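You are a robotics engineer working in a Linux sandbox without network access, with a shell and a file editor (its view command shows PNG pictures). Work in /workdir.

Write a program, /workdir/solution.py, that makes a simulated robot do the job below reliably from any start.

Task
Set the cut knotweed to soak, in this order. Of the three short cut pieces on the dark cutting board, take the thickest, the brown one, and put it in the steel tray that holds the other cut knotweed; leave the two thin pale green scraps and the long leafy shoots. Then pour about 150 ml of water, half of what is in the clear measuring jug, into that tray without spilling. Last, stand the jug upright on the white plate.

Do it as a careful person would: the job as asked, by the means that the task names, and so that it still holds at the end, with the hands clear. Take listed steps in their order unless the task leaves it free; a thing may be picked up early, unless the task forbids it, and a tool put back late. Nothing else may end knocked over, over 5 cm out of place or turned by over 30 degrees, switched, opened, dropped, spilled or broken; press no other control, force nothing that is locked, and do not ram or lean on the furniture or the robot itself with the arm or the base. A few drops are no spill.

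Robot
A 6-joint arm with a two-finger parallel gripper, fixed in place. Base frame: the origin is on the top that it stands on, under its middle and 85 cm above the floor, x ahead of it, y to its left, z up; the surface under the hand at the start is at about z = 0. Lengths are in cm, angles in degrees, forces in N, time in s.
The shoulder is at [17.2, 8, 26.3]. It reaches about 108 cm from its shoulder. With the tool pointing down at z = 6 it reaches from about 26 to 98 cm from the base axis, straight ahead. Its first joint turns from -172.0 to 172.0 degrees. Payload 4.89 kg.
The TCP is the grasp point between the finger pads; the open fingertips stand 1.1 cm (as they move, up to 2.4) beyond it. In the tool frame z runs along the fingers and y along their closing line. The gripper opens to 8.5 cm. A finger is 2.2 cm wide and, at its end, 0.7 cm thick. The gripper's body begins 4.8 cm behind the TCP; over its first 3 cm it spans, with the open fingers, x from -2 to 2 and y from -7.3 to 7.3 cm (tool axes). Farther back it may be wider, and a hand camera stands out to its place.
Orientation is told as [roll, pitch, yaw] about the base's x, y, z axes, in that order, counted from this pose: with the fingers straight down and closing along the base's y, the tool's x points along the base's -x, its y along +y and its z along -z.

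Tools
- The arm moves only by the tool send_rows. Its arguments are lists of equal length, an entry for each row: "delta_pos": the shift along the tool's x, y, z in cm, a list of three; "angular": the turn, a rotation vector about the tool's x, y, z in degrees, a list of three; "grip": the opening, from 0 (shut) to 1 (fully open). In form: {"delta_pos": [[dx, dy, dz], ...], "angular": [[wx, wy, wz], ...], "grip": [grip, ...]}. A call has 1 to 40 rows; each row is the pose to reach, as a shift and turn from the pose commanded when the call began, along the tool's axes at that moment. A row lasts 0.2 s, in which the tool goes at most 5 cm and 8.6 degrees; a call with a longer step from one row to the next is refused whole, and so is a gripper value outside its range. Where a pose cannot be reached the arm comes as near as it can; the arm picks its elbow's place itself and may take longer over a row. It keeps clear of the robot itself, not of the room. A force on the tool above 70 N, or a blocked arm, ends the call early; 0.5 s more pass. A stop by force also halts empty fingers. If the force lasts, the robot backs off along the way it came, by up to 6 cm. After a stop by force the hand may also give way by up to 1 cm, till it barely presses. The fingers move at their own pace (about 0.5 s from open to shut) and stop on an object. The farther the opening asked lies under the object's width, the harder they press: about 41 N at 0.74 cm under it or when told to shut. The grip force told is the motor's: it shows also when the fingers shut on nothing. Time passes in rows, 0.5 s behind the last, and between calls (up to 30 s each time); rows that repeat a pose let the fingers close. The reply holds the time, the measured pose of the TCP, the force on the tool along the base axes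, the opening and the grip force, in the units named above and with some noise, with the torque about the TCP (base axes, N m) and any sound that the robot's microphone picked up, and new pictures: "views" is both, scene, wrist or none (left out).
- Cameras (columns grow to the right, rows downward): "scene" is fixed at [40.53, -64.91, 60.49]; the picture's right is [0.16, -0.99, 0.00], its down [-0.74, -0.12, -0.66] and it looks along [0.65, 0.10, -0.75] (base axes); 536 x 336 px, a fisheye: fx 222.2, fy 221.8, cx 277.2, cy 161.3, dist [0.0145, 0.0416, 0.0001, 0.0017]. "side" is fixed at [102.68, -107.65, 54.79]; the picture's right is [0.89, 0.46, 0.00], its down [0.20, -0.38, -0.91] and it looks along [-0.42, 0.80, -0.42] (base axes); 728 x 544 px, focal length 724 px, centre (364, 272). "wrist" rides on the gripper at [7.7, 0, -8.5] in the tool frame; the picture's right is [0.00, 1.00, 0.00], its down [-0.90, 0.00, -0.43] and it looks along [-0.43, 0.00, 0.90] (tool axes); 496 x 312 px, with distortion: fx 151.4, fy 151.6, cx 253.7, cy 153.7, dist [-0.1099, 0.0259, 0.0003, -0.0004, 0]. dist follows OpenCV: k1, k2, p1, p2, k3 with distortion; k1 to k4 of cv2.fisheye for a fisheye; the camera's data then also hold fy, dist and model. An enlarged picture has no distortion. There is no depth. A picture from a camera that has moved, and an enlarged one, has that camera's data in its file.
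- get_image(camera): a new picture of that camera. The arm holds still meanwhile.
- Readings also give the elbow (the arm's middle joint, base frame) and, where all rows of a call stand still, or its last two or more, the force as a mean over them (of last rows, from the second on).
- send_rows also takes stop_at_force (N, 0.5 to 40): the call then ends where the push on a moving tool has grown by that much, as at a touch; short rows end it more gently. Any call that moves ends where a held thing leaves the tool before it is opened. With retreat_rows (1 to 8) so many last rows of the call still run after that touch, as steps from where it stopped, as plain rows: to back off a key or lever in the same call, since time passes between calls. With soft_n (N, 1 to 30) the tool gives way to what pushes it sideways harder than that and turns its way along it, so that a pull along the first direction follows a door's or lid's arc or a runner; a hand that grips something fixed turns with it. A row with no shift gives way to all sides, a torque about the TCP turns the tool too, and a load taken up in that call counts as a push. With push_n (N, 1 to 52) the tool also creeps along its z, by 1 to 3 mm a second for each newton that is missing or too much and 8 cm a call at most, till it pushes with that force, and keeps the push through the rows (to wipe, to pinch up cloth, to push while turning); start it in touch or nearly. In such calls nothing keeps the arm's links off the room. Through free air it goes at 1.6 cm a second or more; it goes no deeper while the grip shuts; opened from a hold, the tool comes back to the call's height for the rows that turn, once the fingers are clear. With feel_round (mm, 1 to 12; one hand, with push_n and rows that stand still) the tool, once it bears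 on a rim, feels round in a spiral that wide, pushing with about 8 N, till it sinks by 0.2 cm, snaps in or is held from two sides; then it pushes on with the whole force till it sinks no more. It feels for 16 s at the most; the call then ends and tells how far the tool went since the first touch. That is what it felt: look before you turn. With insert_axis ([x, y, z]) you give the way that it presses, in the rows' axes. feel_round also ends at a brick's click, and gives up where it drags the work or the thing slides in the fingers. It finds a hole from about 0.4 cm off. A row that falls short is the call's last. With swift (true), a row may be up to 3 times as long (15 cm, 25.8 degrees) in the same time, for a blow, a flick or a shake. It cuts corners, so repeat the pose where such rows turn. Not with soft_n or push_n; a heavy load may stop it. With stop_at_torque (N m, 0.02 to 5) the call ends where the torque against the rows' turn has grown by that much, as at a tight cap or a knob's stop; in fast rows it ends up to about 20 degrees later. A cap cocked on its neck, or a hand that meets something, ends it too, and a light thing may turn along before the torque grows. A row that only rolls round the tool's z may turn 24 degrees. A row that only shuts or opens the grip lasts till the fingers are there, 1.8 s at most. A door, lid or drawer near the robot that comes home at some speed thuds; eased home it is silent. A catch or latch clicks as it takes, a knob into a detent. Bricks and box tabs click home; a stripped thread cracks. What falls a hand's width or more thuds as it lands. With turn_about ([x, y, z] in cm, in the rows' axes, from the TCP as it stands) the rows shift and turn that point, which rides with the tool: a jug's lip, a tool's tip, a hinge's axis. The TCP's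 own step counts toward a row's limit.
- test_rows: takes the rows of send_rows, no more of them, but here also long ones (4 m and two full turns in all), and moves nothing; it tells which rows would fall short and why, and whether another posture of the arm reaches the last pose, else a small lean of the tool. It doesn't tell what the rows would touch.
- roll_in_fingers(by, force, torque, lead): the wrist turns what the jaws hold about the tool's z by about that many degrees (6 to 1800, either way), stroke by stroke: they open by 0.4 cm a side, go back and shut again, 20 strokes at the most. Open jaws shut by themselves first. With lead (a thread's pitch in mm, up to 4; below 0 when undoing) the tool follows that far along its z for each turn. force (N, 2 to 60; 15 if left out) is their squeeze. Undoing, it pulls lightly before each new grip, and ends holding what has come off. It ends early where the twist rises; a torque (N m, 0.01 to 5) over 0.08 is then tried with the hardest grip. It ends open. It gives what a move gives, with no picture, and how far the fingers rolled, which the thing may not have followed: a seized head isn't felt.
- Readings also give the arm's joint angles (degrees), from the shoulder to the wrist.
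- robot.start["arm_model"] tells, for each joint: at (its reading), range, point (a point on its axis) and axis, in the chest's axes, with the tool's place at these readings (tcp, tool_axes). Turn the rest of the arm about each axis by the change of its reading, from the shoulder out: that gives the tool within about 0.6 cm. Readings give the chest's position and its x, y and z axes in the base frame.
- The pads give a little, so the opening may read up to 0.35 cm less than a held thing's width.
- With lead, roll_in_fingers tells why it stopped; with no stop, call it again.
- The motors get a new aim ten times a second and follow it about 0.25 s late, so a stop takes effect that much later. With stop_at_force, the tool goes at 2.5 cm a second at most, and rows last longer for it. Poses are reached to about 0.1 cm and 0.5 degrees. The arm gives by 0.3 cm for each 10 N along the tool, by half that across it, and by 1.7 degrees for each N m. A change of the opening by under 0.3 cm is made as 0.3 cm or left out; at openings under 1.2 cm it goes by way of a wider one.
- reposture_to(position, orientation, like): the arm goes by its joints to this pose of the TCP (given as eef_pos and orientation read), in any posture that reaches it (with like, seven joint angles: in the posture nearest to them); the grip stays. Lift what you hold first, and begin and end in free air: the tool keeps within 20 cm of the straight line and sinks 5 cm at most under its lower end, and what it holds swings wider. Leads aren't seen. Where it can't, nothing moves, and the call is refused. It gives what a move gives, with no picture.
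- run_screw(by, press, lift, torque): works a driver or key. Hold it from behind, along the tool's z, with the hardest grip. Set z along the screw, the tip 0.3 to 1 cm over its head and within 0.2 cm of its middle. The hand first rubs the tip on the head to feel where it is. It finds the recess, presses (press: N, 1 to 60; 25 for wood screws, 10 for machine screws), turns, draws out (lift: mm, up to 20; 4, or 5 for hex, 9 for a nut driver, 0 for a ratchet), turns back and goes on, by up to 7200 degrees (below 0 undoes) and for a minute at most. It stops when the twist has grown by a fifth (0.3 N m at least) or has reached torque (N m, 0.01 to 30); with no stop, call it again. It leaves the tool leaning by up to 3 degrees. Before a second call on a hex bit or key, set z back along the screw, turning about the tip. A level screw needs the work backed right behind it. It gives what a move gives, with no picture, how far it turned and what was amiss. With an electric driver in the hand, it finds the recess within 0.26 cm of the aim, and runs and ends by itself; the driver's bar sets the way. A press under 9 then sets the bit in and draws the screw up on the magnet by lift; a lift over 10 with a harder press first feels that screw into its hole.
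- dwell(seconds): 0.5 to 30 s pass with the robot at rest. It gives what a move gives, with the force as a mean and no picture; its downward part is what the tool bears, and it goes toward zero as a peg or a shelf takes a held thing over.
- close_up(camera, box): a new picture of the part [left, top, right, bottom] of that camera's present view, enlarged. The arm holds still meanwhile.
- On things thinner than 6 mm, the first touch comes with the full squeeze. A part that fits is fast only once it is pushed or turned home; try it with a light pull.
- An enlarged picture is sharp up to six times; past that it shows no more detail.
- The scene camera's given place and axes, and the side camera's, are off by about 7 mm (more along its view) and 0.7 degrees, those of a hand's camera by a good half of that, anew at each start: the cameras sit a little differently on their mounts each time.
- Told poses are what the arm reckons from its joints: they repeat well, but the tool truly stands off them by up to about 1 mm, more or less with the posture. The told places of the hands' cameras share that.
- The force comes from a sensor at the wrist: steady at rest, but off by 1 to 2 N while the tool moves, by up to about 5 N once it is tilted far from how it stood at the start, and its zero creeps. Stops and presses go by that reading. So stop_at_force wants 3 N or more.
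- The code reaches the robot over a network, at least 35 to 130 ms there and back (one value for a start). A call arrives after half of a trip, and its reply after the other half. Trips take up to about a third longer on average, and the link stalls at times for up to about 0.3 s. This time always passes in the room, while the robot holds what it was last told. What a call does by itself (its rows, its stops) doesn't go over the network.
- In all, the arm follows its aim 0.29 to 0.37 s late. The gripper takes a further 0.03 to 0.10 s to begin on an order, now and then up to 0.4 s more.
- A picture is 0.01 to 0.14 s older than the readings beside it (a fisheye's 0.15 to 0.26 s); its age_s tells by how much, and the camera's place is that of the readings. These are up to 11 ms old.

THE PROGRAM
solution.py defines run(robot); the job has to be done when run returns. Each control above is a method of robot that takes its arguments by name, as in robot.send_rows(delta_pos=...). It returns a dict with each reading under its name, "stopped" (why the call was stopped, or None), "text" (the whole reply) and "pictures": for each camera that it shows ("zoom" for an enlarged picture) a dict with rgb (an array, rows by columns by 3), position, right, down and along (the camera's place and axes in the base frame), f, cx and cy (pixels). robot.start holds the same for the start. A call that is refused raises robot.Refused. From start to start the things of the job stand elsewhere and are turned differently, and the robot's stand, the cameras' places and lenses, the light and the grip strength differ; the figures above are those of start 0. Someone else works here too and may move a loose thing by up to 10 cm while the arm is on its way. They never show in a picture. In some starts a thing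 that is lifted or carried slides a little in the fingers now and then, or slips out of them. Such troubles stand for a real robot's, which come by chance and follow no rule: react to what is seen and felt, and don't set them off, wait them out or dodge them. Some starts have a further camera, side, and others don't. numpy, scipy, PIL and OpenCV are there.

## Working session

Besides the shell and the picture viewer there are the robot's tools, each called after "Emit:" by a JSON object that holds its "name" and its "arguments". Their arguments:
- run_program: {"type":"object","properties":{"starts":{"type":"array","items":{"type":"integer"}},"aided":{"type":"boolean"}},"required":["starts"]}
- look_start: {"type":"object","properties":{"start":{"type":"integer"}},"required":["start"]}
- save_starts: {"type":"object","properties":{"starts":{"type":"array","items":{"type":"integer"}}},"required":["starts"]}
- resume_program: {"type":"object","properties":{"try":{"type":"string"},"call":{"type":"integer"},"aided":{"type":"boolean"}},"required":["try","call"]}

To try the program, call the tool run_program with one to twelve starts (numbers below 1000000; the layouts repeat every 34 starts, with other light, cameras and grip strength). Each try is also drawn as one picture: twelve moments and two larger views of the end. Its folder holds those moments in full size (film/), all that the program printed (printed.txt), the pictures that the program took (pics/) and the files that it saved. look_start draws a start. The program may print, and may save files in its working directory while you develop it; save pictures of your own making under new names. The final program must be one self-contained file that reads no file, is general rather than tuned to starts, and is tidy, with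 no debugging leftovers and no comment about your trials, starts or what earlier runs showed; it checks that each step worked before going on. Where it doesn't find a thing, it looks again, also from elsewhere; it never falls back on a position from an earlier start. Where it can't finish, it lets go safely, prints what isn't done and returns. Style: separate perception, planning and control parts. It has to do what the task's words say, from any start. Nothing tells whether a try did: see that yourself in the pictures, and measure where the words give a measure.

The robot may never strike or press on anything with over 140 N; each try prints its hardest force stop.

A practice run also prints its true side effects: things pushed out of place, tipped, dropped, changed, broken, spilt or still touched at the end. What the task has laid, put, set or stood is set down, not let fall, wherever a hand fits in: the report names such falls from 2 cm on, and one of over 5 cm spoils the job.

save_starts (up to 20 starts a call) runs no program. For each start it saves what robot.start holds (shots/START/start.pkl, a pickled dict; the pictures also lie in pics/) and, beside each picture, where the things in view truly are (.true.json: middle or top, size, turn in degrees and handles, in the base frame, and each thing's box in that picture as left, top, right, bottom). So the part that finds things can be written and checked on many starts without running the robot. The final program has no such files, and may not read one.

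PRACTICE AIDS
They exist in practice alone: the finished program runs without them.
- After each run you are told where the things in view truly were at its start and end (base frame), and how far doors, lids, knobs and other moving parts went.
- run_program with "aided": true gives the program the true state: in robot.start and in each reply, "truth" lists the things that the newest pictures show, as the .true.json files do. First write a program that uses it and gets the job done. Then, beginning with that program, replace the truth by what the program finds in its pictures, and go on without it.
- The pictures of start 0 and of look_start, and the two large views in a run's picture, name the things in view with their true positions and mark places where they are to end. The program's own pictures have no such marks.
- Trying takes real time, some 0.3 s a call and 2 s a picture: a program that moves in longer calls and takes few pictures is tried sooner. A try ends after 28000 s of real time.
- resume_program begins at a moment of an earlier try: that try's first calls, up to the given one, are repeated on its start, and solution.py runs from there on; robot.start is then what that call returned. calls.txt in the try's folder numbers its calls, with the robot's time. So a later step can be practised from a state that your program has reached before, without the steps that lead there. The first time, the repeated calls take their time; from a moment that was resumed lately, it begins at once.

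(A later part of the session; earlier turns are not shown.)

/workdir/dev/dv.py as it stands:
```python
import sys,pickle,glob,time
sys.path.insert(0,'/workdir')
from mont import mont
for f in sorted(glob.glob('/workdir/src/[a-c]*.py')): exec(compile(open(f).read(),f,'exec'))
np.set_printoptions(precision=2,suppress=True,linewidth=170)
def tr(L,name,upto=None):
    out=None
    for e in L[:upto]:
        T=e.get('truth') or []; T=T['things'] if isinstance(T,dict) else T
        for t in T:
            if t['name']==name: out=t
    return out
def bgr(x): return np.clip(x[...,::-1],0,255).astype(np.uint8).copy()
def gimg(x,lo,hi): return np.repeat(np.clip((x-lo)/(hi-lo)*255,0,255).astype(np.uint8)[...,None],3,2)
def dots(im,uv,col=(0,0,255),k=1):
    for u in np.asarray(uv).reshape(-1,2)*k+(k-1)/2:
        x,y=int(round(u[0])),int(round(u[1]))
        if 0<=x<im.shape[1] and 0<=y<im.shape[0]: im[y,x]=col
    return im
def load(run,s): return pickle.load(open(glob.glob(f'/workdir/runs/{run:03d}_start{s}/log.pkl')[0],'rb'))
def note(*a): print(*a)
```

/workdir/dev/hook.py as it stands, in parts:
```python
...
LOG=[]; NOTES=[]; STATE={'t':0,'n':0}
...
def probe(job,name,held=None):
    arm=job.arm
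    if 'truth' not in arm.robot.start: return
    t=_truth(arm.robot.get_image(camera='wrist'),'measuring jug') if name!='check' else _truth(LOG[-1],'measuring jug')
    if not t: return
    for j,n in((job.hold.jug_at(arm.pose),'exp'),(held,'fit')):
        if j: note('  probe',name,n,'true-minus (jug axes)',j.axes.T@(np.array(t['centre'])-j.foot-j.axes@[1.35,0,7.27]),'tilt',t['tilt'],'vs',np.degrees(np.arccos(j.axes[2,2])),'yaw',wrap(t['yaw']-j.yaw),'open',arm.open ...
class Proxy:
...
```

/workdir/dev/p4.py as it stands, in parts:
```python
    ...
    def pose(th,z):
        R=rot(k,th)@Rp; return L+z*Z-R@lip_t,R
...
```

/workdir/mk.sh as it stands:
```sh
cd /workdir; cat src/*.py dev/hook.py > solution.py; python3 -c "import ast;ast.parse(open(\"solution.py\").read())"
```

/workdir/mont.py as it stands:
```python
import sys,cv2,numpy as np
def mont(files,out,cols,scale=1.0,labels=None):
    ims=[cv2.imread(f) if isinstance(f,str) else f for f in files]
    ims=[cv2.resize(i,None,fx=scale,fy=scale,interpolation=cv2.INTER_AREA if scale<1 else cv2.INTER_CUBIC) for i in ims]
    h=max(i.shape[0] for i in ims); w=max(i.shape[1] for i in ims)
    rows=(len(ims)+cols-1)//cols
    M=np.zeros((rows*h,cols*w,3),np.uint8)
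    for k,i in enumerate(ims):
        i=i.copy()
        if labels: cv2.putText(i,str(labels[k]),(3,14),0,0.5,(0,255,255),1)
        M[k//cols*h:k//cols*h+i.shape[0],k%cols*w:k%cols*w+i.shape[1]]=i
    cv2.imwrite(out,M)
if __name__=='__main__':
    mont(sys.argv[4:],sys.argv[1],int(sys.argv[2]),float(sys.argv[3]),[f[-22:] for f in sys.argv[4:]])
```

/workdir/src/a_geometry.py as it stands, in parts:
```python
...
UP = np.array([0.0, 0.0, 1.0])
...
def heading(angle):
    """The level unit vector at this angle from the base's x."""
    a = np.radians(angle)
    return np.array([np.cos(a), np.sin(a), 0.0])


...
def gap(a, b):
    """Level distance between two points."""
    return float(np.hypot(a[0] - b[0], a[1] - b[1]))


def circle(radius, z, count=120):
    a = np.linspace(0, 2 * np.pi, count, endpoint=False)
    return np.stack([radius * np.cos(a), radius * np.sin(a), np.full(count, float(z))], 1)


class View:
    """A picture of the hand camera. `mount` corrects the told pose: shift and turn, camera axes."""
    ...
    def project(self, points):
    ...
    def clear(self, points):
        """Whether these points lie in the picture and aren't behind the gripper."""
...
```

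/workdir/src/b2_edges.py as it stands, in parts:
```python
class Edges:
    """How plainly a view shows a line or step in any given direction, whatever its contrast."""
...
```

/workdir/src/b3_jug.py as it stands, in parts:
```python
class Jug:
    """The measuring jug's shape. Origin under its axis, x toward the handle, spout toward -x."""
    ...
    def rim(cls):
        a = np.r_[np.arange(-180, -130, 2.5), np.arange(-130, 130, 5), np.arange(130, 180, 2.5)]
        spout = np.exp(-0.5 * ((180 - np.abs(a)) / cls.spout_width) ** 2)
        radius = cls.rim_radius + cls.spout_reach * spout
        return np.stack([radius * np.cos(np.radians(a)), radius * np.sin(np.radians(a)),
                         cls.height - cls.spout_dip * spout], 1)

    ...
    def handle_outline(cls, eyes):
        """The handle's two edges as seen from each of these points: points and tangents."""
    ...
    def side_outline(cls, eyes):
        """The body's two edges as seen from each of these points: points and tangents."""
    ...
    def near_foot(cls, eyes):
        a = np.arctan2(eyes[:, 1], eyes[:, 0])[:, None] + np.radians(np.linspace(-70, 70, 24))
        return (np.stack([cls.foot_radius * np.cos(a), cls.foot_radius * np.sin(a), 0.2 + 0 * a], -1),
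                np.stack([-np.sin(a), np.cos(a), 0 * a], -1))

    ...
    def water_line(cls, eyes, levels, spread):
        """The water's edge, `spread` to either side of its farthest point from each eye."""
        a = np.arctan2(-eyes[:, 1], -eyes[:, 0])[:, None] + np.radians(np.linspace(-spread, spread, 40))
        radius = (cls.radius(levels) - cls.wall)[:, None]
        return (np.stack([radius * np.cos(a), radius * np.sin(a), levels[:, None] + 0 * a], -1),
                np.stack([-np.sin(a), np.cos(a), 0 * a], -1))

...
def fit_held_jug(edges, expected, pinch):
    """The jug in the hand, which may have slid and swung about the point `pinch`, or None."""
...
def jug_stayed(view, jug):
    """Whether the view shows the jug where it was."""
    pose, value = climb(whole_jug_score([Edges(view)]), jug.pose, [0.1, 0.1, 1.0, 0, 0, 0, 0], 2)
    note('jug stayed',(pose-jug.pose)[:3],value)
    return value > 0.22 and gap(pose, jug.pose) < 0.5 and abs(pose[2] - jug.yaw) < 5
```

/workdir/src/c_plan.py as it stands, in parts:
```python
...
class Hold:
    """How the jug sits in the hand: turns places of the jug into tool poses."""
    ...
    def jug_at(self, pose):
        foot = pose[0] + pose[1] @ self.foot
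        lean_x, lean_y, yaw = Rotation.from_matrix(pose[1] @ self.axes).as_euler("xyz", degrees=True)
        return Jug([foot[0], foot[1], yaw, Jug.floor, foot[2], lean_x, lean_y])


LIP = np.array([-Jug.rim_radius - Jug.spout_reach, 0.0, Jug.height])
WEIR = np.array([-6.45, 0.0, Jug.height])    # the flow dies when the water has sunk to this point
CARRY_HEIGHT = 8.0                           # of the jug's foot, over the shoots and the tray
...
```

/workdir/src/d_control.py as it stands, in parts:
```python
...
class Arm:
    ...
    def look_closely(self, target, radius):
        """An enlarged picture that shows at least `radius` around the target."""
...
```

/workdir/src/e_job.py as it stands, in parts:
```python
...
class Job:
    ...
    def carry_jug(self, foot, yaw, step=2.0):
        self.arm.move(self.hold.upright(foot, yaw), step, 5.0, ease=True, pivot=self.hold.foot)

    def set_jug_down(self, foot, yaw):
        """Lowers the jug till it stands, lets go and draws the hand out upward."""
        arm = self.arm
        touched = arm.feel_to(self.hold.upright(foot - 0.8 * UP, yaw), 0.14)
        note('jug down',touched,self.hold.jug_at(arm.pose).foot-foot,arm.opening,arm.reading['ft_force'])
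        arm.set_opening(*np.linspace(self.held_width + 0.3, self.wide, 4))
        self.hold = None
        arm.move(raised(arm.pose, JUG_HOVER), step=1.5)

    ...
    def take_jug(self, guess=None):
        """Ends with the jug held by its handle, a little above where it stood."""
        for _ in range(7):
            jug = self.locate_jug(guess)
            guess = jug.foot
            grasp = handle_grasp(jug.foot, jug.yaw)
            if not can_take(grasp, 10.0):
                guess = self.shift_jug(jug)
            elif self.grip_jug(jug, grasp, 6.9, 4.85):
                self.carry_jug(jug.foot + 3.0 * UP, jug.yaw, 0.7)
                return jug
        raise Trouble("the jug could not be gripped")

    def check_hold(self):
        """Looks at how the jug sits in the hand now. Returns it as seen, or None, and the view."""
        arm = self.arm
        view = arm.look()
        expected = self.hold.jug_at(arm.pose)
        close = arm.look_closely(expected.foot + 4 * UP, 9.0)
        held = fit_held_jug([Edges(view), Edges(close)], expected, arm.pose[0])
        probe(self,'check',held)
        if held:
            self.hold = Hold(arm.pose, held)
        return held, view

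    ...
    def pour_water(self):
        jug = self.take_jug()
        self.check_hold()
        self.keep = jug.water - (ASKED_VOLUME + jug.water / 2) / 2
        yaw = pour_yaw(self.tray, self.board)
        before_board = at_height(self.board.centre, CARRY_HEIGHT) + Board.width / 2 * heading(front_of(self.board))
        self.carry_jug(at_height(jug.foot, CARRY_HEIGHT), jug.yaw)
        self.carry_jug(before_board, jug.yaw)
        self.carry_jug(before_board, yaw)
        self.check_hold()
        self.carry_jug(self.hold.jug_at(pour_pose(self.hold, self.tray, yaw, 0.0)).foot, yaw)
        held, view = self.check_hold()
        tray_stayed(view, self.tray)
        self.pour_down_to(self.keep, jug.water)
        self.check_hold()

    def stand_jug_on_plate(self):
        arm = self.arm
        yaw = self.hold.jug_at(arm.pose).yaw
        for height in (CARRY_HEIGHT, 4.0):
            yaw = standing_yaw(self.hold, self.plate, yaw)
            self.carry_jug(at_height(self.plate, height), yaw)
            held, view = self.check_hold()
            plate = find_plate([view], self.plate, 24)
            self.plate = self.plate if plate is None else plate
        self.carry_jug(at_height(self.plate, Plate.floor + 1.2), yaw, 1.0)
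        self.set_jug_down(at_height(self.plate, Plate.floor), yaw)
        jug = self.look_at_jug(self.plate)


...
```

View /workdir/runs/011_start44/film.png

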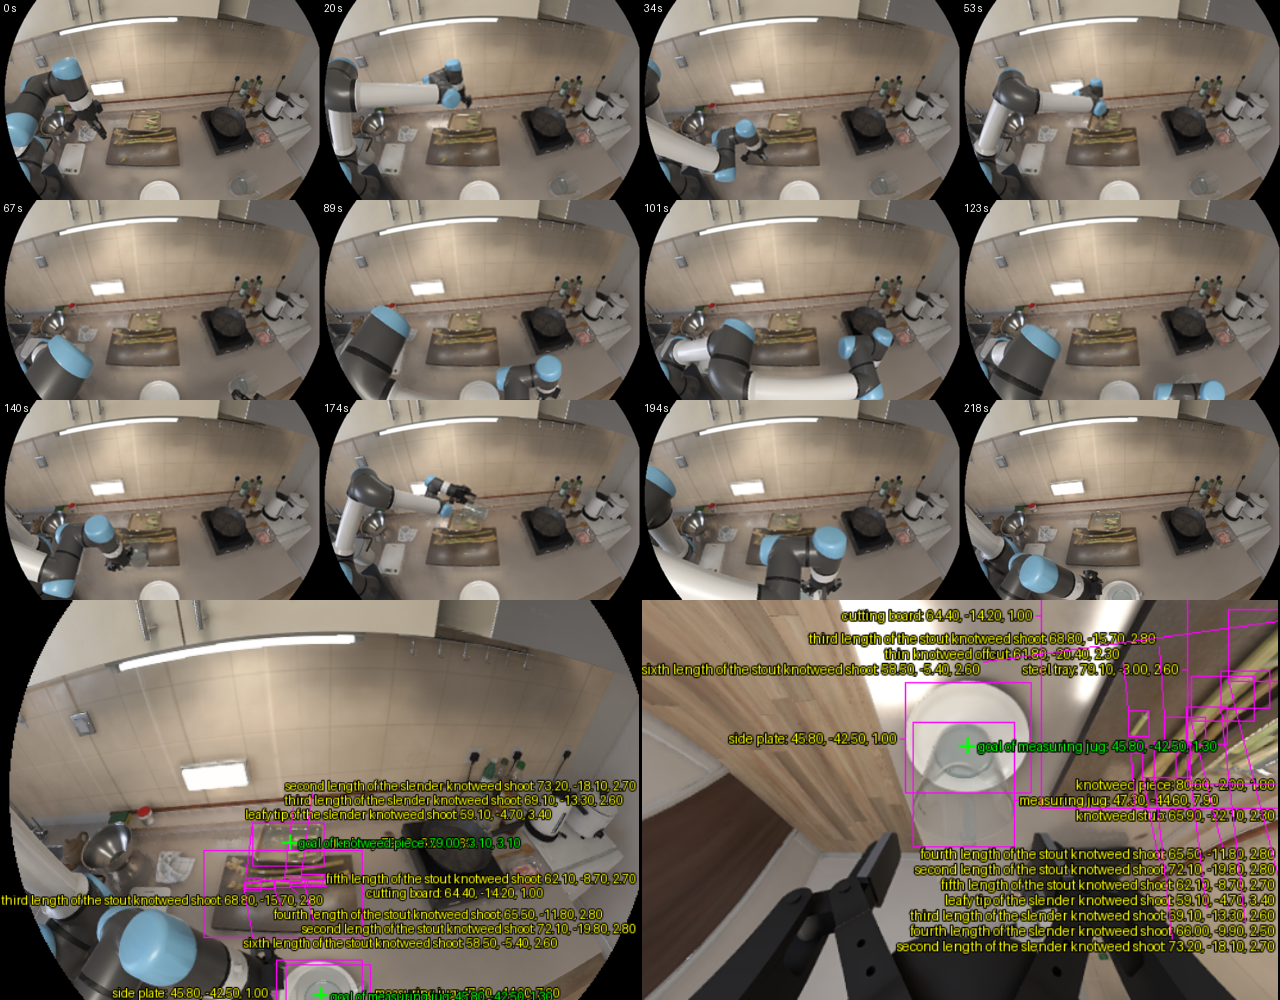

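```bash
cd /workdir; cat >> dev/dv.py <<'E'
def jug_curves(view,j):
    eye=((view.position-j.foot)@j.axes)[None]
    P=[Jug.rim(),Jug.handle_outline(eye)[0][0],Jug.side_outline(eye)[0][0],Jug.near_foot(eye)[0][0]]
    P=np.vstack(P)@j.axes.T+j.foot
    W=Jug.water_line((view.position-j.foot)[None],j.pose[3:4],176)[0][0]+j.foot+j.pose[3]*(j.axes[:,2]-UP)
    return np.vstack([P,W])
def show(view,P,k=2,gain=1.0):
    im=cv2.resize(bgr(view.rgb*gain),None,fx=k,fy=k,interpolation=cv2.INTER_CUBIC)
    for u,c in zip(view.project(P)*k+(k-1)/2,view.clear(P)): cv2.circle(im,(int(round(u[0])),int(round(u[1]))),1,(0,0,255) if c else (255,0,0),-1)
    return im
def mount_of(run,s):
    l=[x for x in open(f'/workdir/runs/{run:03d}_start{s}/notes.txt') if ' mount ' in x][-1]
    return np.array(l.split('[')[2].split(']')[0].split(),float)
def true_jug(e,level=4.35):
    t=tr([e],'measuring jug'); ax=np.array(t['centre'])-1.35*heading(t['yaw'])
    return Jug([ax[0],ax[1],t['yaw'],level,ax[2]-7.27,0,0])
E
cat > /tmp/a.py <<'E'
exec(open('/workdir/dev/dv.py').read())
ims=[]
for s,ns in((39,('45','80','81')),(44,('69',))):
    L=load(11,s); E={e['name']:e for e in L}; M=mount_of(11,s)
    for n in ns:
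        e=E[n]; v=View(e['pic'],M,e['last']['opening']); j=true_jug(e)
        ims.append(show(v,jug_curves(v,j),1.6 if 0 else 2))
mont(ims,'/workdir/v/a.png',2,0.85)
E
python3 /tmp/a.py
```

```text
(no output)
```

View /workdir/v/a.png

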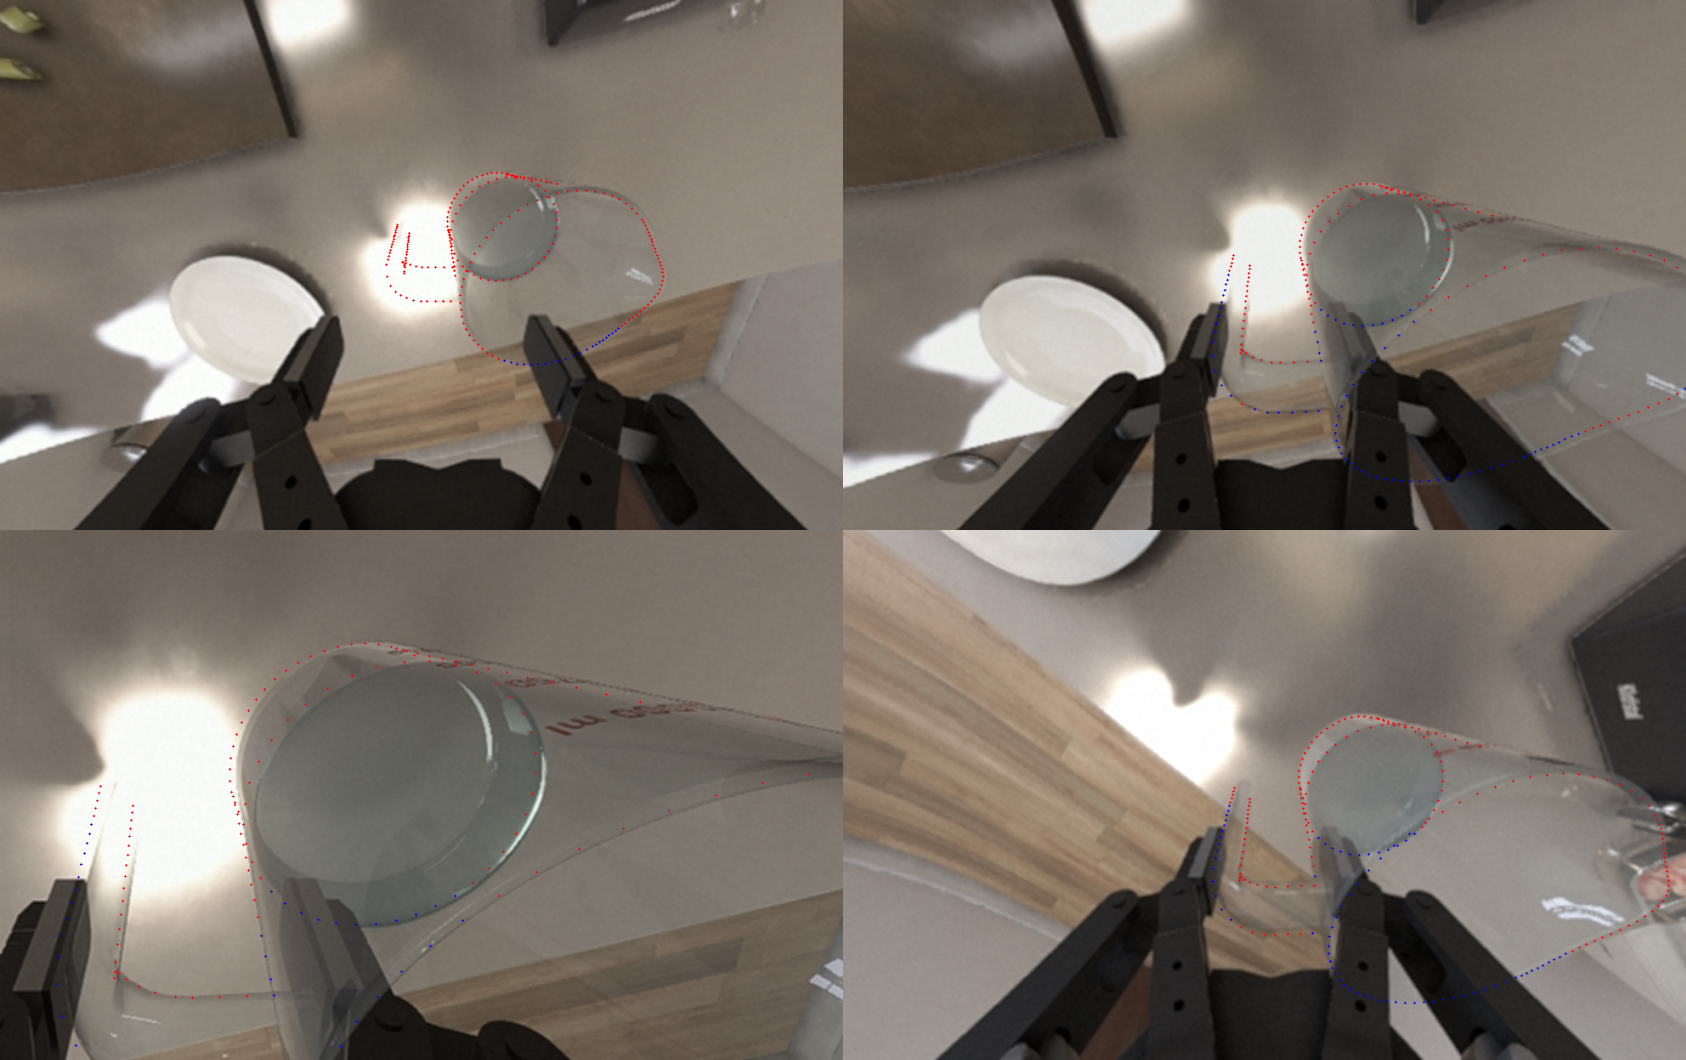

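```bash
cd /workdir; python3 - <<'E'
s=open('src/e_job.py').read()
s=s.replace('''        close = arm.look_closely(expected.foot + 4 * UP, 9.0)
        held = fit_held_jug([Edges(view), Edges(close)], expected, arm.pose[0])
        probe(self,'check',held)
        if held:
            self.hold = Hold(arm.pose, held)
        return held, view''','''        probe(self,'check')
        return None, view''')
s=s.replace("foot - 0.8 * UP, yaw), 0.14)","foot - 1.5 * UP, yaw), 0.16)").replace("Plate.floor + 1.2), yaw, 1.0)","Plate.floor + 2.2), yaw, 1.0)")
s=s.replace('''                self.carry_jug(jug.foot + 3.0 * UP, jug.yaw, 0.7)
''','''                self.check_hold()
                self.carry_jug(jug.foot + 3.0 * UP, jug.yaw, 0.7)
''')
open('src/e_job.py','w').write(s)
s=open('src/b3_jug.py').read()
s=s.replace("jug.pose, [0.1, 0.1, 1.0, 0, 0, 0, 0], 2)","jug.pose, [0.1, 0.1, 0, 0, 0, 0, 0], 2)").replace("value > 0.22 and gap(pose, jug.pose) < 0.5 and abs(pose[2] - jug.yaw) < 5","value > 0.2 and gap(pose, jug.pose) < 0.5")
open('src/b3_jug.py','w').write(s)
s=open('dev/hook.py').read()
s=s.replace("    if not t: return\n","    LOG[-1]['hold']=(job.hold.jug_at(arm.pose).pose,name,arm.pose)\n    if not t: return\n").replace("'  probe',name,n,'true-minus (jug axes)',","'  ',name,")
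open('dev/hook.py','w').write(s)
E
sed -i 's/WEIR = np.array(\[-6.45/WEIR = np.array([-6.40/' src/c_plan.py; sh mk.sh
```

```text
(no output)
```

Emit:
{"name": "run_program", "arguments": {"starts": [46,47,48,49,50,51,52,53], "aided": true}}

```text
start 46: the program ran to its end; ended at 172 s after 81 calls; force stops 0; side effects: none; picture: runs/012_start46/film.png
truly, at the start (base frame, cm): knotweed piece middle [72.6, -30.9, 2.6], turned -177.0 degrees; steel tray middle [79.0, -3.0, 2.6], turned -52.0 degrees; measuring jug middle [70.8, -59.1, 7.3], turned 99.0 degrees; side plate middle [45.3, -43.5, 1.0], turned 146.0 degrees; leafy tip of the split knotweed shoot middle [60.2, 5.1, 2.9], turned 112.0 degrees; dish cloth middle [42.7, 25.1, 1.2], its own corners [[42.2, 34.9, 0.1], [50.4, 26.4, 2.3], [51.9, 20.9, 0.1], [40.4, 23.7, 1.2]], 50% lying open; leafy tip of the stout knotweed shoot middle [55.1, -1.0, 2.8], turned 134.0 degrees; fifth length of the split knotweed shoot middle [61.6, 0.7, 2.4], turned 113.0 degrees; leafy tip of the slender knotweed shoot middle [59.1, -4.7, 3.4], turned 159.0 degrees; fourth length of the split knotweed shoot middle [63.3, -2.4, 2.5], turned 123.0 degrees; sixth length of the stout knotweed shoot middle [58.5, -5.4, 2.6], turned 136.0 degrees; fifth length of the stout knotweed shoot middle [62.1, -8.7, 2.7], turned 140.0 degrees; third length of the split knotweed shoot middle [67.0, -7.0, 2.6], turned 131.0 degrees; kitchen scale middle [24.7, 14.2, 0.9], turned -45.0 degrees; fourth length of the slender knotweed shoot middle [66.0, -9.9, 2.5], turned 135.0 degrees; dial middle [46.6, 50.9, 9.4], turned to 0.0 degrees (shut 0.0, open 355.0)
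truly, at the end (base frame, cm): knotweed piece middle [79.0, 2.0, 1.6], turned -137.0 degrees; steel tray middle [79.1, -3.0, 2.6], turned -52.0 degrees; measuring jug middle [46.0, -45.0, 7.9], turned -53.0 degrees; side plate middle [45.3, -43.5, 1.0], turned 146.0 degrees; thin knotweed offcut middle [61.8, -20.4, 2.3], turned 126.0 degrees; knotweed stub middle [65.9, -22.1, 2.3], turned 143.0 degrees; cutting board middle [64.4, -14.2, 1.0], turned -51.0 degrees; third length of the stout knotweed shoot middle [68.8, -15.7, 2.8], turned 130.0 degrees; fourth length of the stout knotweed shoot middle [65.5, -11.8, 2.8], turned 133.0 degrees; second length of the stout knotweed shoot middle [72.1, -19.8, 2.8], turned 127.0 degrees; fifth length of the stout knotweed shoot middle [62.1, -8.7, 2.7], turned 140.0 degrees; sixth length of the stout knotweed shoot middle [58.5, -5.4, 2.6], turned 136.0 degrees; leafy tip of the slender knotweed shoot middle [59.1, -4.7, 3.4], turned 159.0 degrees; third length of the slender knotweed shoot middle [69.1, -13.3, 2.6], turned 130.0 degrees; second length of the slender knotweed shoot middle [73.2, -18.1, 2.7], turned 131.0 degrees; fourth length of the slender knotweed shoot middle [66.0, -9.9, 2.5], turned 135.0 degrees
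truly, parts that move: dial turns from 0 (shut) to 355 (open) degrees: 0 at the start, 0 to 0 on the way, 0 at the end; induction plate heat dial turns from 210 (shut) to 0 (open) degrees: 210 at the start, 210 to 210 on the way, 210 at the end

start 47: the program ran to its end; ended at 222 s after 102 calls; force stops 0; side effects: none; picture: runs/012_start47/film.png
truly, at the start (base frame, cm): knotweed piece middle [70.3, -25.6, 2.6], turned 20.0 degrees; steel tray middle [75.5, 0.5, 2.6], turned -53.0 degrees; measuring jug middle [67.3, -73.3, 7.3], turned -11.0 degrees; side plate middle [51.5, -54.4, 1.0], turned 30.0 degrees
truly, at the end (base frame, cm): knotweed piece middle [74.3, 6.0, 1.7], turned 40.0 degrees; steel tray middle [75.5, 0.5, 2.6], turned -52.0 degrees; measuring jug middle [52.5, -55.7, 7.9], turned -52.0 degrees; side plate middle [51.5, -54.4, 1.0], turned 30.0 degrees; thin knotweed offcut middle [58.2, -16.9, 2.3], turned 126.0 degrees; knotweed stub middle [62.4, -18.6, 2.3], turned 143.0 degrees; butt end of the stout knotweed shoot middle [73.8, -21.6, 2.8], turned 141.0 degrees; second length of the stout knotweed shoot middle [68.5, -16.3, 2.8], turned 127.0 degrees
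truly, parts that move: induction plate heat dial turns from 210 (shut) to 0 (open) degrees: 210 at the start, 210 to 210 on the way, 210 at the end; top larder cabinet drawer slides from 0 (shut) to 495 (open) mm: 0 at the start, 0 to 0 on the way, 0 at the end

start 48: the program ran to its end; ended at 73 s after 43 calls; force stops 0; side effects: none; picture: runs/012_start48/film.png
truly, at the start (base frame, cm): knotweed piece middle [52.3, -11.2, 2.6], turned 17.0 degrees; steel tray middle [82.6, -6.6, 2.6], turned -52.0 degrees; measuring jug middle [75.7, -72.0, 7.3], turned 174.0 degrees; side plate middle [39.3, -39.9, 1.0], turned 33.0 degrees; kitchen scale tare button middle [26.1, 0.6, 1.9], slid to -0.0 (shut 0.0, open 0.2); thin knotweed offcut middle [65.3, -23.9, 2.3], turned 126.0 degrees; leafy tip of the stout knotweed shoot middle [58.7, -4.5, 2.8], turned 134.0 degrees; sixth length of the stout knotweed shoot middle [62.0, -8.9, 2.6], turned 136.0 degrees; leafy tip of the slender knotweed shoot middle [62.7, -8.2, 3.4], turned 159.0 degrees
truly, at the end (base frame, cm): knotweed piece middle [83.1, -1.8, 1.6], turned 37.0 degrees; steel tray middle [82.6, -6.6, 2.6], turned -52.0 degrees; measuring jug middle [75.7, -72.0, 7.3], turned 174.0 degrees; side plate middle [39.3, -39.9, 1.0], turned 33.0 degrees; induction plate heat dial middle [104.2, -75.3, 3.7], turned to 210.0 degrees (shut 210.0, open 0.0); induction plate middle [111.0, -57.2, 3.3], turned -45.0 degrees; frying pan middle [118.3, -61.6, 10.4], turned -45.0 degrees
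truly, parts that move: kitchen scale tare button slides from 0 (shut) to 2 (open) mm: -0 at the start, -0 to -0 on the way, -0 at the end; induction plate heat dial turns from 210 (shut) to 0 (open) degrees: 210 at the start, 210 to 210 on the way, 210 at the end
CRASH ^^^^^^^^^^^^^^^^^^^^^^^^
  File "solution.py", line 1040, in travel
    self.move(pose, opening=opening)
    ~~~~~~~~~^^^^^^^^^^^^^^^^^^^^^^^
  File "solution.py", line 1029, in move
    raise Trouble(f"the arm was stopped: {stopped}")
<run_path>.Trouble: the arm was stopped: a pose is out of reach

start 49: the program ran to its end; ended at 136 s after 65 calls; force stops 0; side effects: piece was pushed out of place; picture: runs/012_start49/film.png
truly, at the start (base frame, cm): knotweed piece middle [60.9, -13.8, 2.6], turned 125.0 degrees; steel tray middle [82.6, -6.6, 2.6], turned -52.0 degrees; measuring jug middle [59.3, -55.8, 7.3], turned -10.0 degrees; side plate middle [32.0, -35.4, 1.0], turned 38.0 degrees; leafy tip of the slender knotweed shoot middle [62.7, -8.2, 3.4], turned 159.0 degrees; sixth length of the stout knotweed shoot middle [62.0, -8.9, 2.6], turned 136.0 degrees; fifth length of the stout knotweed shoot middle [65.6, -12.2, 2.7], turned 140.0 degrees; fifth length of the slender knotweed shoot middle [67.5, -11.3, 2.5], turned 135.0 degrees; fourth length of the split knotweed shoot middle [66.9, -5.9, 2.5], turned 123.0 degrees; leafy tip of the stout knotweed shoot middle [58.7, -4.5, 2.8], turned 134.0 degrees; fourth length of the stout knotweed shoot middle [69.0, -15.3, 2.8], turned 133.0 degrees; fourth length of the slender knotweed shoot middle [69.6, -13.4, 2.5], turned 135.0 degrees; third length of the split knotweed shoot middle [70.5, -10.5, 2.6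], turned 131.0 degrees; fifth length of the split knotweed shoot middle [65.1, -2.9, 2.4], turned 113.0 degrees; third length of the slender knotweed shoot middle [72.7, -16.8, 2.6], turned 130.0 degrees; leafy tip of the split knotweed shoot middle [63.8, 1.6, 2.9], turned 112.0 degrees
truly, at the end (base frame, cm): knotweed piece middle [82.9, -1.8, 1.6], turned 37.0 degrees; steel tray middle [82.6, -6.6, 2.6], turned -52.0 degrees; measuring jug middle [62.5, -26.1, 9.2], turned -72.0 degrees; side plate middle [32.0, -35.4, 1.0], turned 38.0 degrees; thin knotweed offcut middle [70.4, -23.6, 2.4], turned 141.0 degrees; second length of the stout knotweed shoot middle [75.6, -23.4, 2.8], turned 127.0 degrees; knotweed stub middle [76.6, -26.6, 2.2], turned 122.0 degrees; third length of the stout knotweed shoot middle [72.3, -19.2, 2.8], turned 130.0 degrees; cutting board middle [68.0, -17.7, 1.0], turned -51.0 degrees; fourth length of the stout knotweed shoot middle [69.0, -15.3, 2.8], turned 133.0 degrees; second length of the slender knotweed shoot middle [76.8, -21.6, 2.7], turned 131.0 degrees; third length of the slender knotweed shoot middle [72.7, -16.8, 2.6], turned 130.0 degrees; butt end of the stout knotweed shoot middle [80.9, -28.6, 2.8], turned 141.0 degrees; fifth length of the stout knotweed shoot middle [65.6, -12.2, 2.7], turned 140.0 degrees; butt end of the slender knotweed shoot middle [82.2, -27.2, 2.8], turned 140.0 degrees; second length of the split knotweed shoot middle [76.2, -16.1, 2.7], turned 139.0 degrees
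CRASH ^^^^^^^^^^^^^^^^^^^^^^^^^^^^^^^^^^^^^^^^^^^^^^^^^^^^^^^^^^^^^^^^^^^^^^^^
  File "solution.py", line 1029, in move
    raise Trouble(f"the arm was stopped: {stopped}")
<run_path>.Trouble: the arm was stopped: stopped in row 25: the held thing left the tool; the commanded pose is now the measured one

start 50: the program ran to its end; ended at 207 s after 95 calls; force stops 0; side effects: none; picture: runs/012_start50/film.png
truly, at the start (base frame, cm): knotweed piece middle [68.4, -33.7, 2.6], turned -132.0 degrees; steel tray middle [79.0, -3.1, 2.6], turned -53.0 degrees; measuring jug middle [75.5, -59.4, 7.3], turned -33.0 degrees; side plate middle [33.4, -27.9, 1.0], turned -23.0 degrees; thin knotweed offcut middle [61.8, -20.4, 2.3], turned 126.0 degrees; knotweed stub middle [65.9, -22.2, 2.3], turned 143.0 degrees; cutting board middle [64.4, -14.2, 1.0], turned -51.0 degrees; fourth length of the stout knotweed shoot middle [65.5, -11.8, 2.8], turned 133.0 degrees; third length of the stout knotweed shoot middle [68.8, -15.7, 2.8], turned 130.0 degrees; fifth length of the stout knotweed shoot middle [62.1, -8.7, 2.7], turned 140.0 degrees; second length of the stout knotweed shoot middle [72.1, -19.9, 2.8], turned 127.0 degrees; sixth length of the stout knotweed shoot middle [58.5, -5.4, 2.6], turned 136.0 degrees; leafy tip of the slender knotweed shoot middle [59.1, -4.7, 3.4], turned 159.0 degrees; third length of the slender knotweed shoot middle [69.1, -13.3, 2.6], turned 130.0 degrees; fourth length of the slender knotweed shoot middle [66.0, -9.9, 2.5], turned 135.0 degrees; sixth length of the slender knotweed shoot middle [62.3, -6.5, 2.6], turned 152.0 degrees
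truly, at the end (base frame, cm): knotweed piece middle [78.5, 3.1, 1.5], turned -142.0 degrees; steel tray middle [79.1, -3.1, 2.6], turned -52.0 degrees; measuring jug middle [34.3, -29.2, 7.9], turned -61.0 degrees; side plate middle [33.4, -27.9, 1.0], turned -23.0 degrees; kitchen scale tare button middle [22.6, 4.2, 1.9], slid to -0.0 (shut 0.0, open 0.2)
truly, parts that move: induction plate heat dial turns from 210 (shut) to 0 (open) degrees: 210 at the start, 210 to 210 on the way, 210 at the end; kitchen scale tare button slides from 0 (shut) to 2 (open) mm: -0 at the start, -0 to -0 on the way, -0 at the end
CRASH e)
    ~~~~~~~~~~~^^^^^^
  File "solution.py", line 1040, in travel
    self.move(pose, opening=opening)
    ~~~~~~~~~^^^^^^^^^^^^^^^^^^^^^^^
  File "solution.py", line 1029, in move
    raise Trouble(f"the arm was stopped: {stopped}")
<run_path>.Trouble: the arm was stopped: a pose is out of reach

start 51: the program ran to its end; ended at 149 s after 74 calls; force stops 0; side effects: none; picture: runs/012_start51/film.png
truly, at the start (base frame, cm): knotweed piece middle [55.9, -14.9, 2.6], turned 80.0 degrees; steel tray middle [79.0, -3.1, 2.6], turned -53.0 degrees; measuring jug middle [65.7, -56.6, 7.3], turned -133.0 degrees; side plate middle [32.7, -33.1, 1.0], turned 118.0 degrees; thin knotweed offcut middle [61.8, -20.4, 2.3], turned 126.0 degrees; knotweed stub middle [65.9, -22.2, 2.3], turned 143.0 degrees; cutting board middle [64.4, -14.2, 1.0], turned -51.0 degrees; second length of the stout knotweed shoot middle [72.1, -19.9, 2.8], turned 127.0 degrees; third length of the stout knotweed shoot middle [68.8, -15.7, 2.8], turned 130.0 degrees; fourth length of the stout knotweed shoot middle [65.5, -11.8,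 2.8], turned 133.0 degrees; fifth length of the stout knotweed shoot middle [62.1, -8.7, 2.7], turned 140.0 degrees; second length of the slender knotweed shoot middle [73.2, -18.1, 2.7], turned 131.0 degrees; butt end of the stout knotweed shoot middle [77.3, -25.1, 2.8], turned 141.0 degrees; fourth length of the slender knotweed shoot middle [66.0, -9.9, 2.5], turned 135.0 degrees; sixth length of the stout knotweed shoot middle [58.5, -5.4, 2.6], turned 136.0 degrees; leafy tip of the slender knotweed shoot middle [59.1, -4.7, 3.4], turned 159.0 degrees
truly, at the end (base frame, cm): knotweed piece middle [78.5, 2.8, 1.6], turned 37.0 degrees; steel tray middle [79.1, -3.1, 2.6], turned -52.0 degrees; measuring jug middle [33.3, -34.6, 7.9], turned -63.0 degrees; side plate middle [32.7, -33.1, 1.0], turned 118.0 degrees; kitchen scale tare button middle [22.6, 4.2, 1.9], slid to -0.0 (shut 0.0, open 0.2)
truly, parts that move: induction plate heat dial turns from 210 (shut) to 0 (open) degrees: 210 at the start, 210 to 210 on the way, 210 at the end; kitchen scale tare button slides from 0 (shut) to 2 (open) mm: -0 at the start, -0 to -0 on the way, -0 at the end
CRASH e)
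    ~~~~~~~~~~~^^^^^^
  File "solution.py", line 1040, in travel
    self.move(pose, opening=opening)
    ~~~~~~~~~^^^^^^^^^^^^^^^^^^^^^^^
  File "solution.py", line 1029, in move
    raise Trouble(f"the arm was stopped: {stopped}")
<run_path>.Trouble: the arm was stopped: a pose is out of reach

start 52: the program ran to its end; ended at 224 s after 101 calls; force stops 0; side effects: none; picture: runs/012_start52/film.png
truly, at the start (base frame, cm): knotweed piece middle [52.7, -15.2, 2.6], turned 41.0 degrees; steel tray middle [75.5, 0.5, 2.6], turned -52.0 degrees; measuring jug middle [73.0, -69.5, 7.3], turned 30.0 degrees; side plate middle [54.7, -55.9, 1.0], turned -129.0 degrees; leafy tip of the split knotweed shoot middle [56.7, 8.6, 2.9], turned 112.0 degrees; leafy tip of the stout knotweed shoot middle [51.6, 2.6, 2.8], turned 134.0 degrees; fifth length of the split knotweed shoot middle [58.0, 4.2, 2.4], turned 113.0 degrees; dish cloth middle [39.2, 28.6, 1.2], its own corners [[38.6, 38.5, 0.1], [46.8, 29.9, 2.3], [48.3, 24.4, 0.1], [36.8, 27.2, 1.2]], 50% lying open; leafy tip of the slender knotweed shoot middle [55.6, -1.1, 3.4], turned 159.0 degrees; fourth length of the split knotweed shoot middle [59.8, 1.2, 2.5], turned 123.0 degrees; sixth length of the stout knotweed shoot middle [55.0, -1.8, 2.6], turned 136.0 degrees; sixth length of the slender knotweed shoot middle [58.7, -2.9, 2.6], turned 152.0 degrees; fifth length of the stout knotweed shoot middle [58.5, -5.1, 2.7], turned 140.0 degrees; fifth length of the slender knotweed shoot middle [60.4, -4.2, 2.5], turned 135.0 degrees; third length of the split knotweed shoot middle [63.4, -3.4, 2.6], turned 131.0 degrees; fourth length of the slender knotweed shoot middle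 [62.5, -6.3, 2.5], turned 135.0 degrees
truly, at the end (base frame, cm): knotweed piece middle [76.7, 4.8, 1.5], turned 34.0 degrees; steel tray middle [75.5, 0.5, 2.6], turned -52.0 degrees; measuring jug middle [55.6, -57.1, 7.9], turned -51.0 degrees; side plate middle [54.7, -55.9, 1.0], turned -129.0 degrees; knotweed stub middle [62.4, -18.6, 2.3], turned 143.0 degrees; thin knotweed offcut middle [58.2, -16.8, 2.3], turned 126.0 degrees; butt end of the stout knotweed shoot middle [73.8, -21.5, 2.8], turned 141.0 degrees; second length of the stout knotweed shoot middle [68.5, -16.3, 2.8], turned 127.0 degrees; butt end of the slender knotweed shoot middle [75.1, -20.1, 2.8], turned 140.0 degrees
truly, parts that move: induction plate heat dial turns from 210 (shut) to 0 (open) degrees: 210 at the start, 210 to 210 on the way, 210 at the end; top larder cabinet drawer slides from 0 (shut) to 495 (open) mm: 0 at the start, 0 to 0 on the way, 0 at the end

start 53: the program ran to its end; ended at 165 s after 77 calls; force stops 0; side effects: none; picture: runs/012_start53/film.png
truly, at the start (base frame, cm): knotweed piece middle [64.1, -25.2, 2.6], turned -143.0 degrees; steel tray middle [75.5, 0.5, 2.6], turned -53.0 degrees; measuring jug middle [62.6, -56.9, 7.3], turned 7.0 degrees; side plate middle [34.3, -27.2, 1.0], turned -52.0 degrees; thin knotweed offcut middle [58.2, -16.9, 2.3], turned 126.0 degrees; knotweed stub middle [62.4, -18.6, 2.3], turned 143.0 degrees; fourth length of the stout knotweed shoot middle [61.9, -8.3, 2.8], turned 133.0 degrees; fifth length of the stout knotweed shoot middle [58.5, -5.1, 2.7], turned 140.0 degrees; cutting board middle [60.9, -10.7, 1.0], turned -51.0 degrees; third length of the stout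 knotweed shoot middle [65.2, -12.1, 2.8], turned 130.0 degrees; leafy tip of the slender knotweed shoot middle [55.6, -1.2, 3.4], turned 159.0 degrees; sixth length of the stout knotweed shoot middle [54.9, -1.9, 2.6], turned 136.0 degrees; second length of the stout knotweed shoot middle [68.5, -16.3, 2.8], turned 127.0 degrees; fourth length of the slender knotweed shoot middle [62.5, -6.4, 2.5], turned 135.0 degrees; third length of the slender knotweed shoot middle [65.6, -9.8, 2.6], turned 130.0 degrees; sixth length of the slender knotweed shoot middle [58.7, -3.0, 2.6], turned 152.0 degrees
truly, at the end (base frame, cm): knotweed piece middle [75.9, 5.3, 1.6], turned -142.0 degrees; steel tray middle [75.5, 0.5, 2.6], turned -52.0 degrees; measuring jug middle [35.0, -28.5, 7.9], turned -51.0 degrees; side plate middle [34.3, -27.2, 1.0], turned -52.0 degrees; thin knotweed offcut middle [58.2, -16.9, 2.3], turned 126.0 degrees; knotweed stub middle [62.4, -18.6, 2.3], turned 143.0 degrees; kitchen scale tare button middle [19.0, 7.7, 1.9], slid to -0.0 (shut 0.0, open 0.2); sixth length of the stout knotweed shoot middle [54.9, -1.9, 2.6], turned 136.0 degrees; leafy tip of the slender knotweed shoot middle [55.6, -1.2, 3.4], turned 159.0 degrees; leafy tip of the stout knotweed shoot middle [51.6, 2.5, 2.8], turned 134.0 degrees; fifth length of the stout knotweed shoot middle [58.5, -5.1, 2.7], turned 140.0 degrees; cutting board middle [60.9, -10.7, 1.0], turned -51.0 degrees; fourth length of the stout knotweed shoot middle [61.9, -8.3, 2.8], turned 133.0 degrees; sixth length of the slender knotweed shoot middle [58.7, -3.0, 2.6], turned 152.0 degrees; fifth length of the slender knotweed shoot middle [60.4, -4.2, 2.5], turned 135.0 degrees; third length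 of the stout knotweed shoot middle [65.2, -12.1, 2.8], turned 130.0 degrees
truly, parts that move: induction plate heat dial turns from 210 (shut) to 0 (open) degrees: 210 at the start, 210 to 210 on the way, 210 at the end; top larder cabinet drawer slides from 0 (shut) to 495 (open) mm: 0 at the start, 0 to 0 on the way, 0 at the end; kitchen scale tare button slides from 0 (shut) to 2 (open) mm: -0 at the start, -0 to -0 on the way, -0 at the end
solution.py:1442: RuntimeWarning: invalid value encountered in arccos
  if j: note('  ',name,j.axes.T@(np.array(t['centre'])-j.foot-j.axes@[1.35,0,7.27]),'tilt',t['tilt'],'vs',np.degrees(np.arccos(j.axes[2,2])),'yaw',wrap(t['yaw']-j.yaw),'open',arm.opening)
CRASH e)
    ~~~~~~~~~~~^^^^^^
  File "solution.py", line 1040, in travel
    self.move(pose, opening=opening)
    ~~~~~~~~~^^^^^^^^^^^^^^^^^^^^^^^
  File "solution.py", line 1029, in move
    raise Trouble(f"the arm was stopped: {stopped}")
<run_path>.Trouble: the arm was stopped: a pose is out of reach
```

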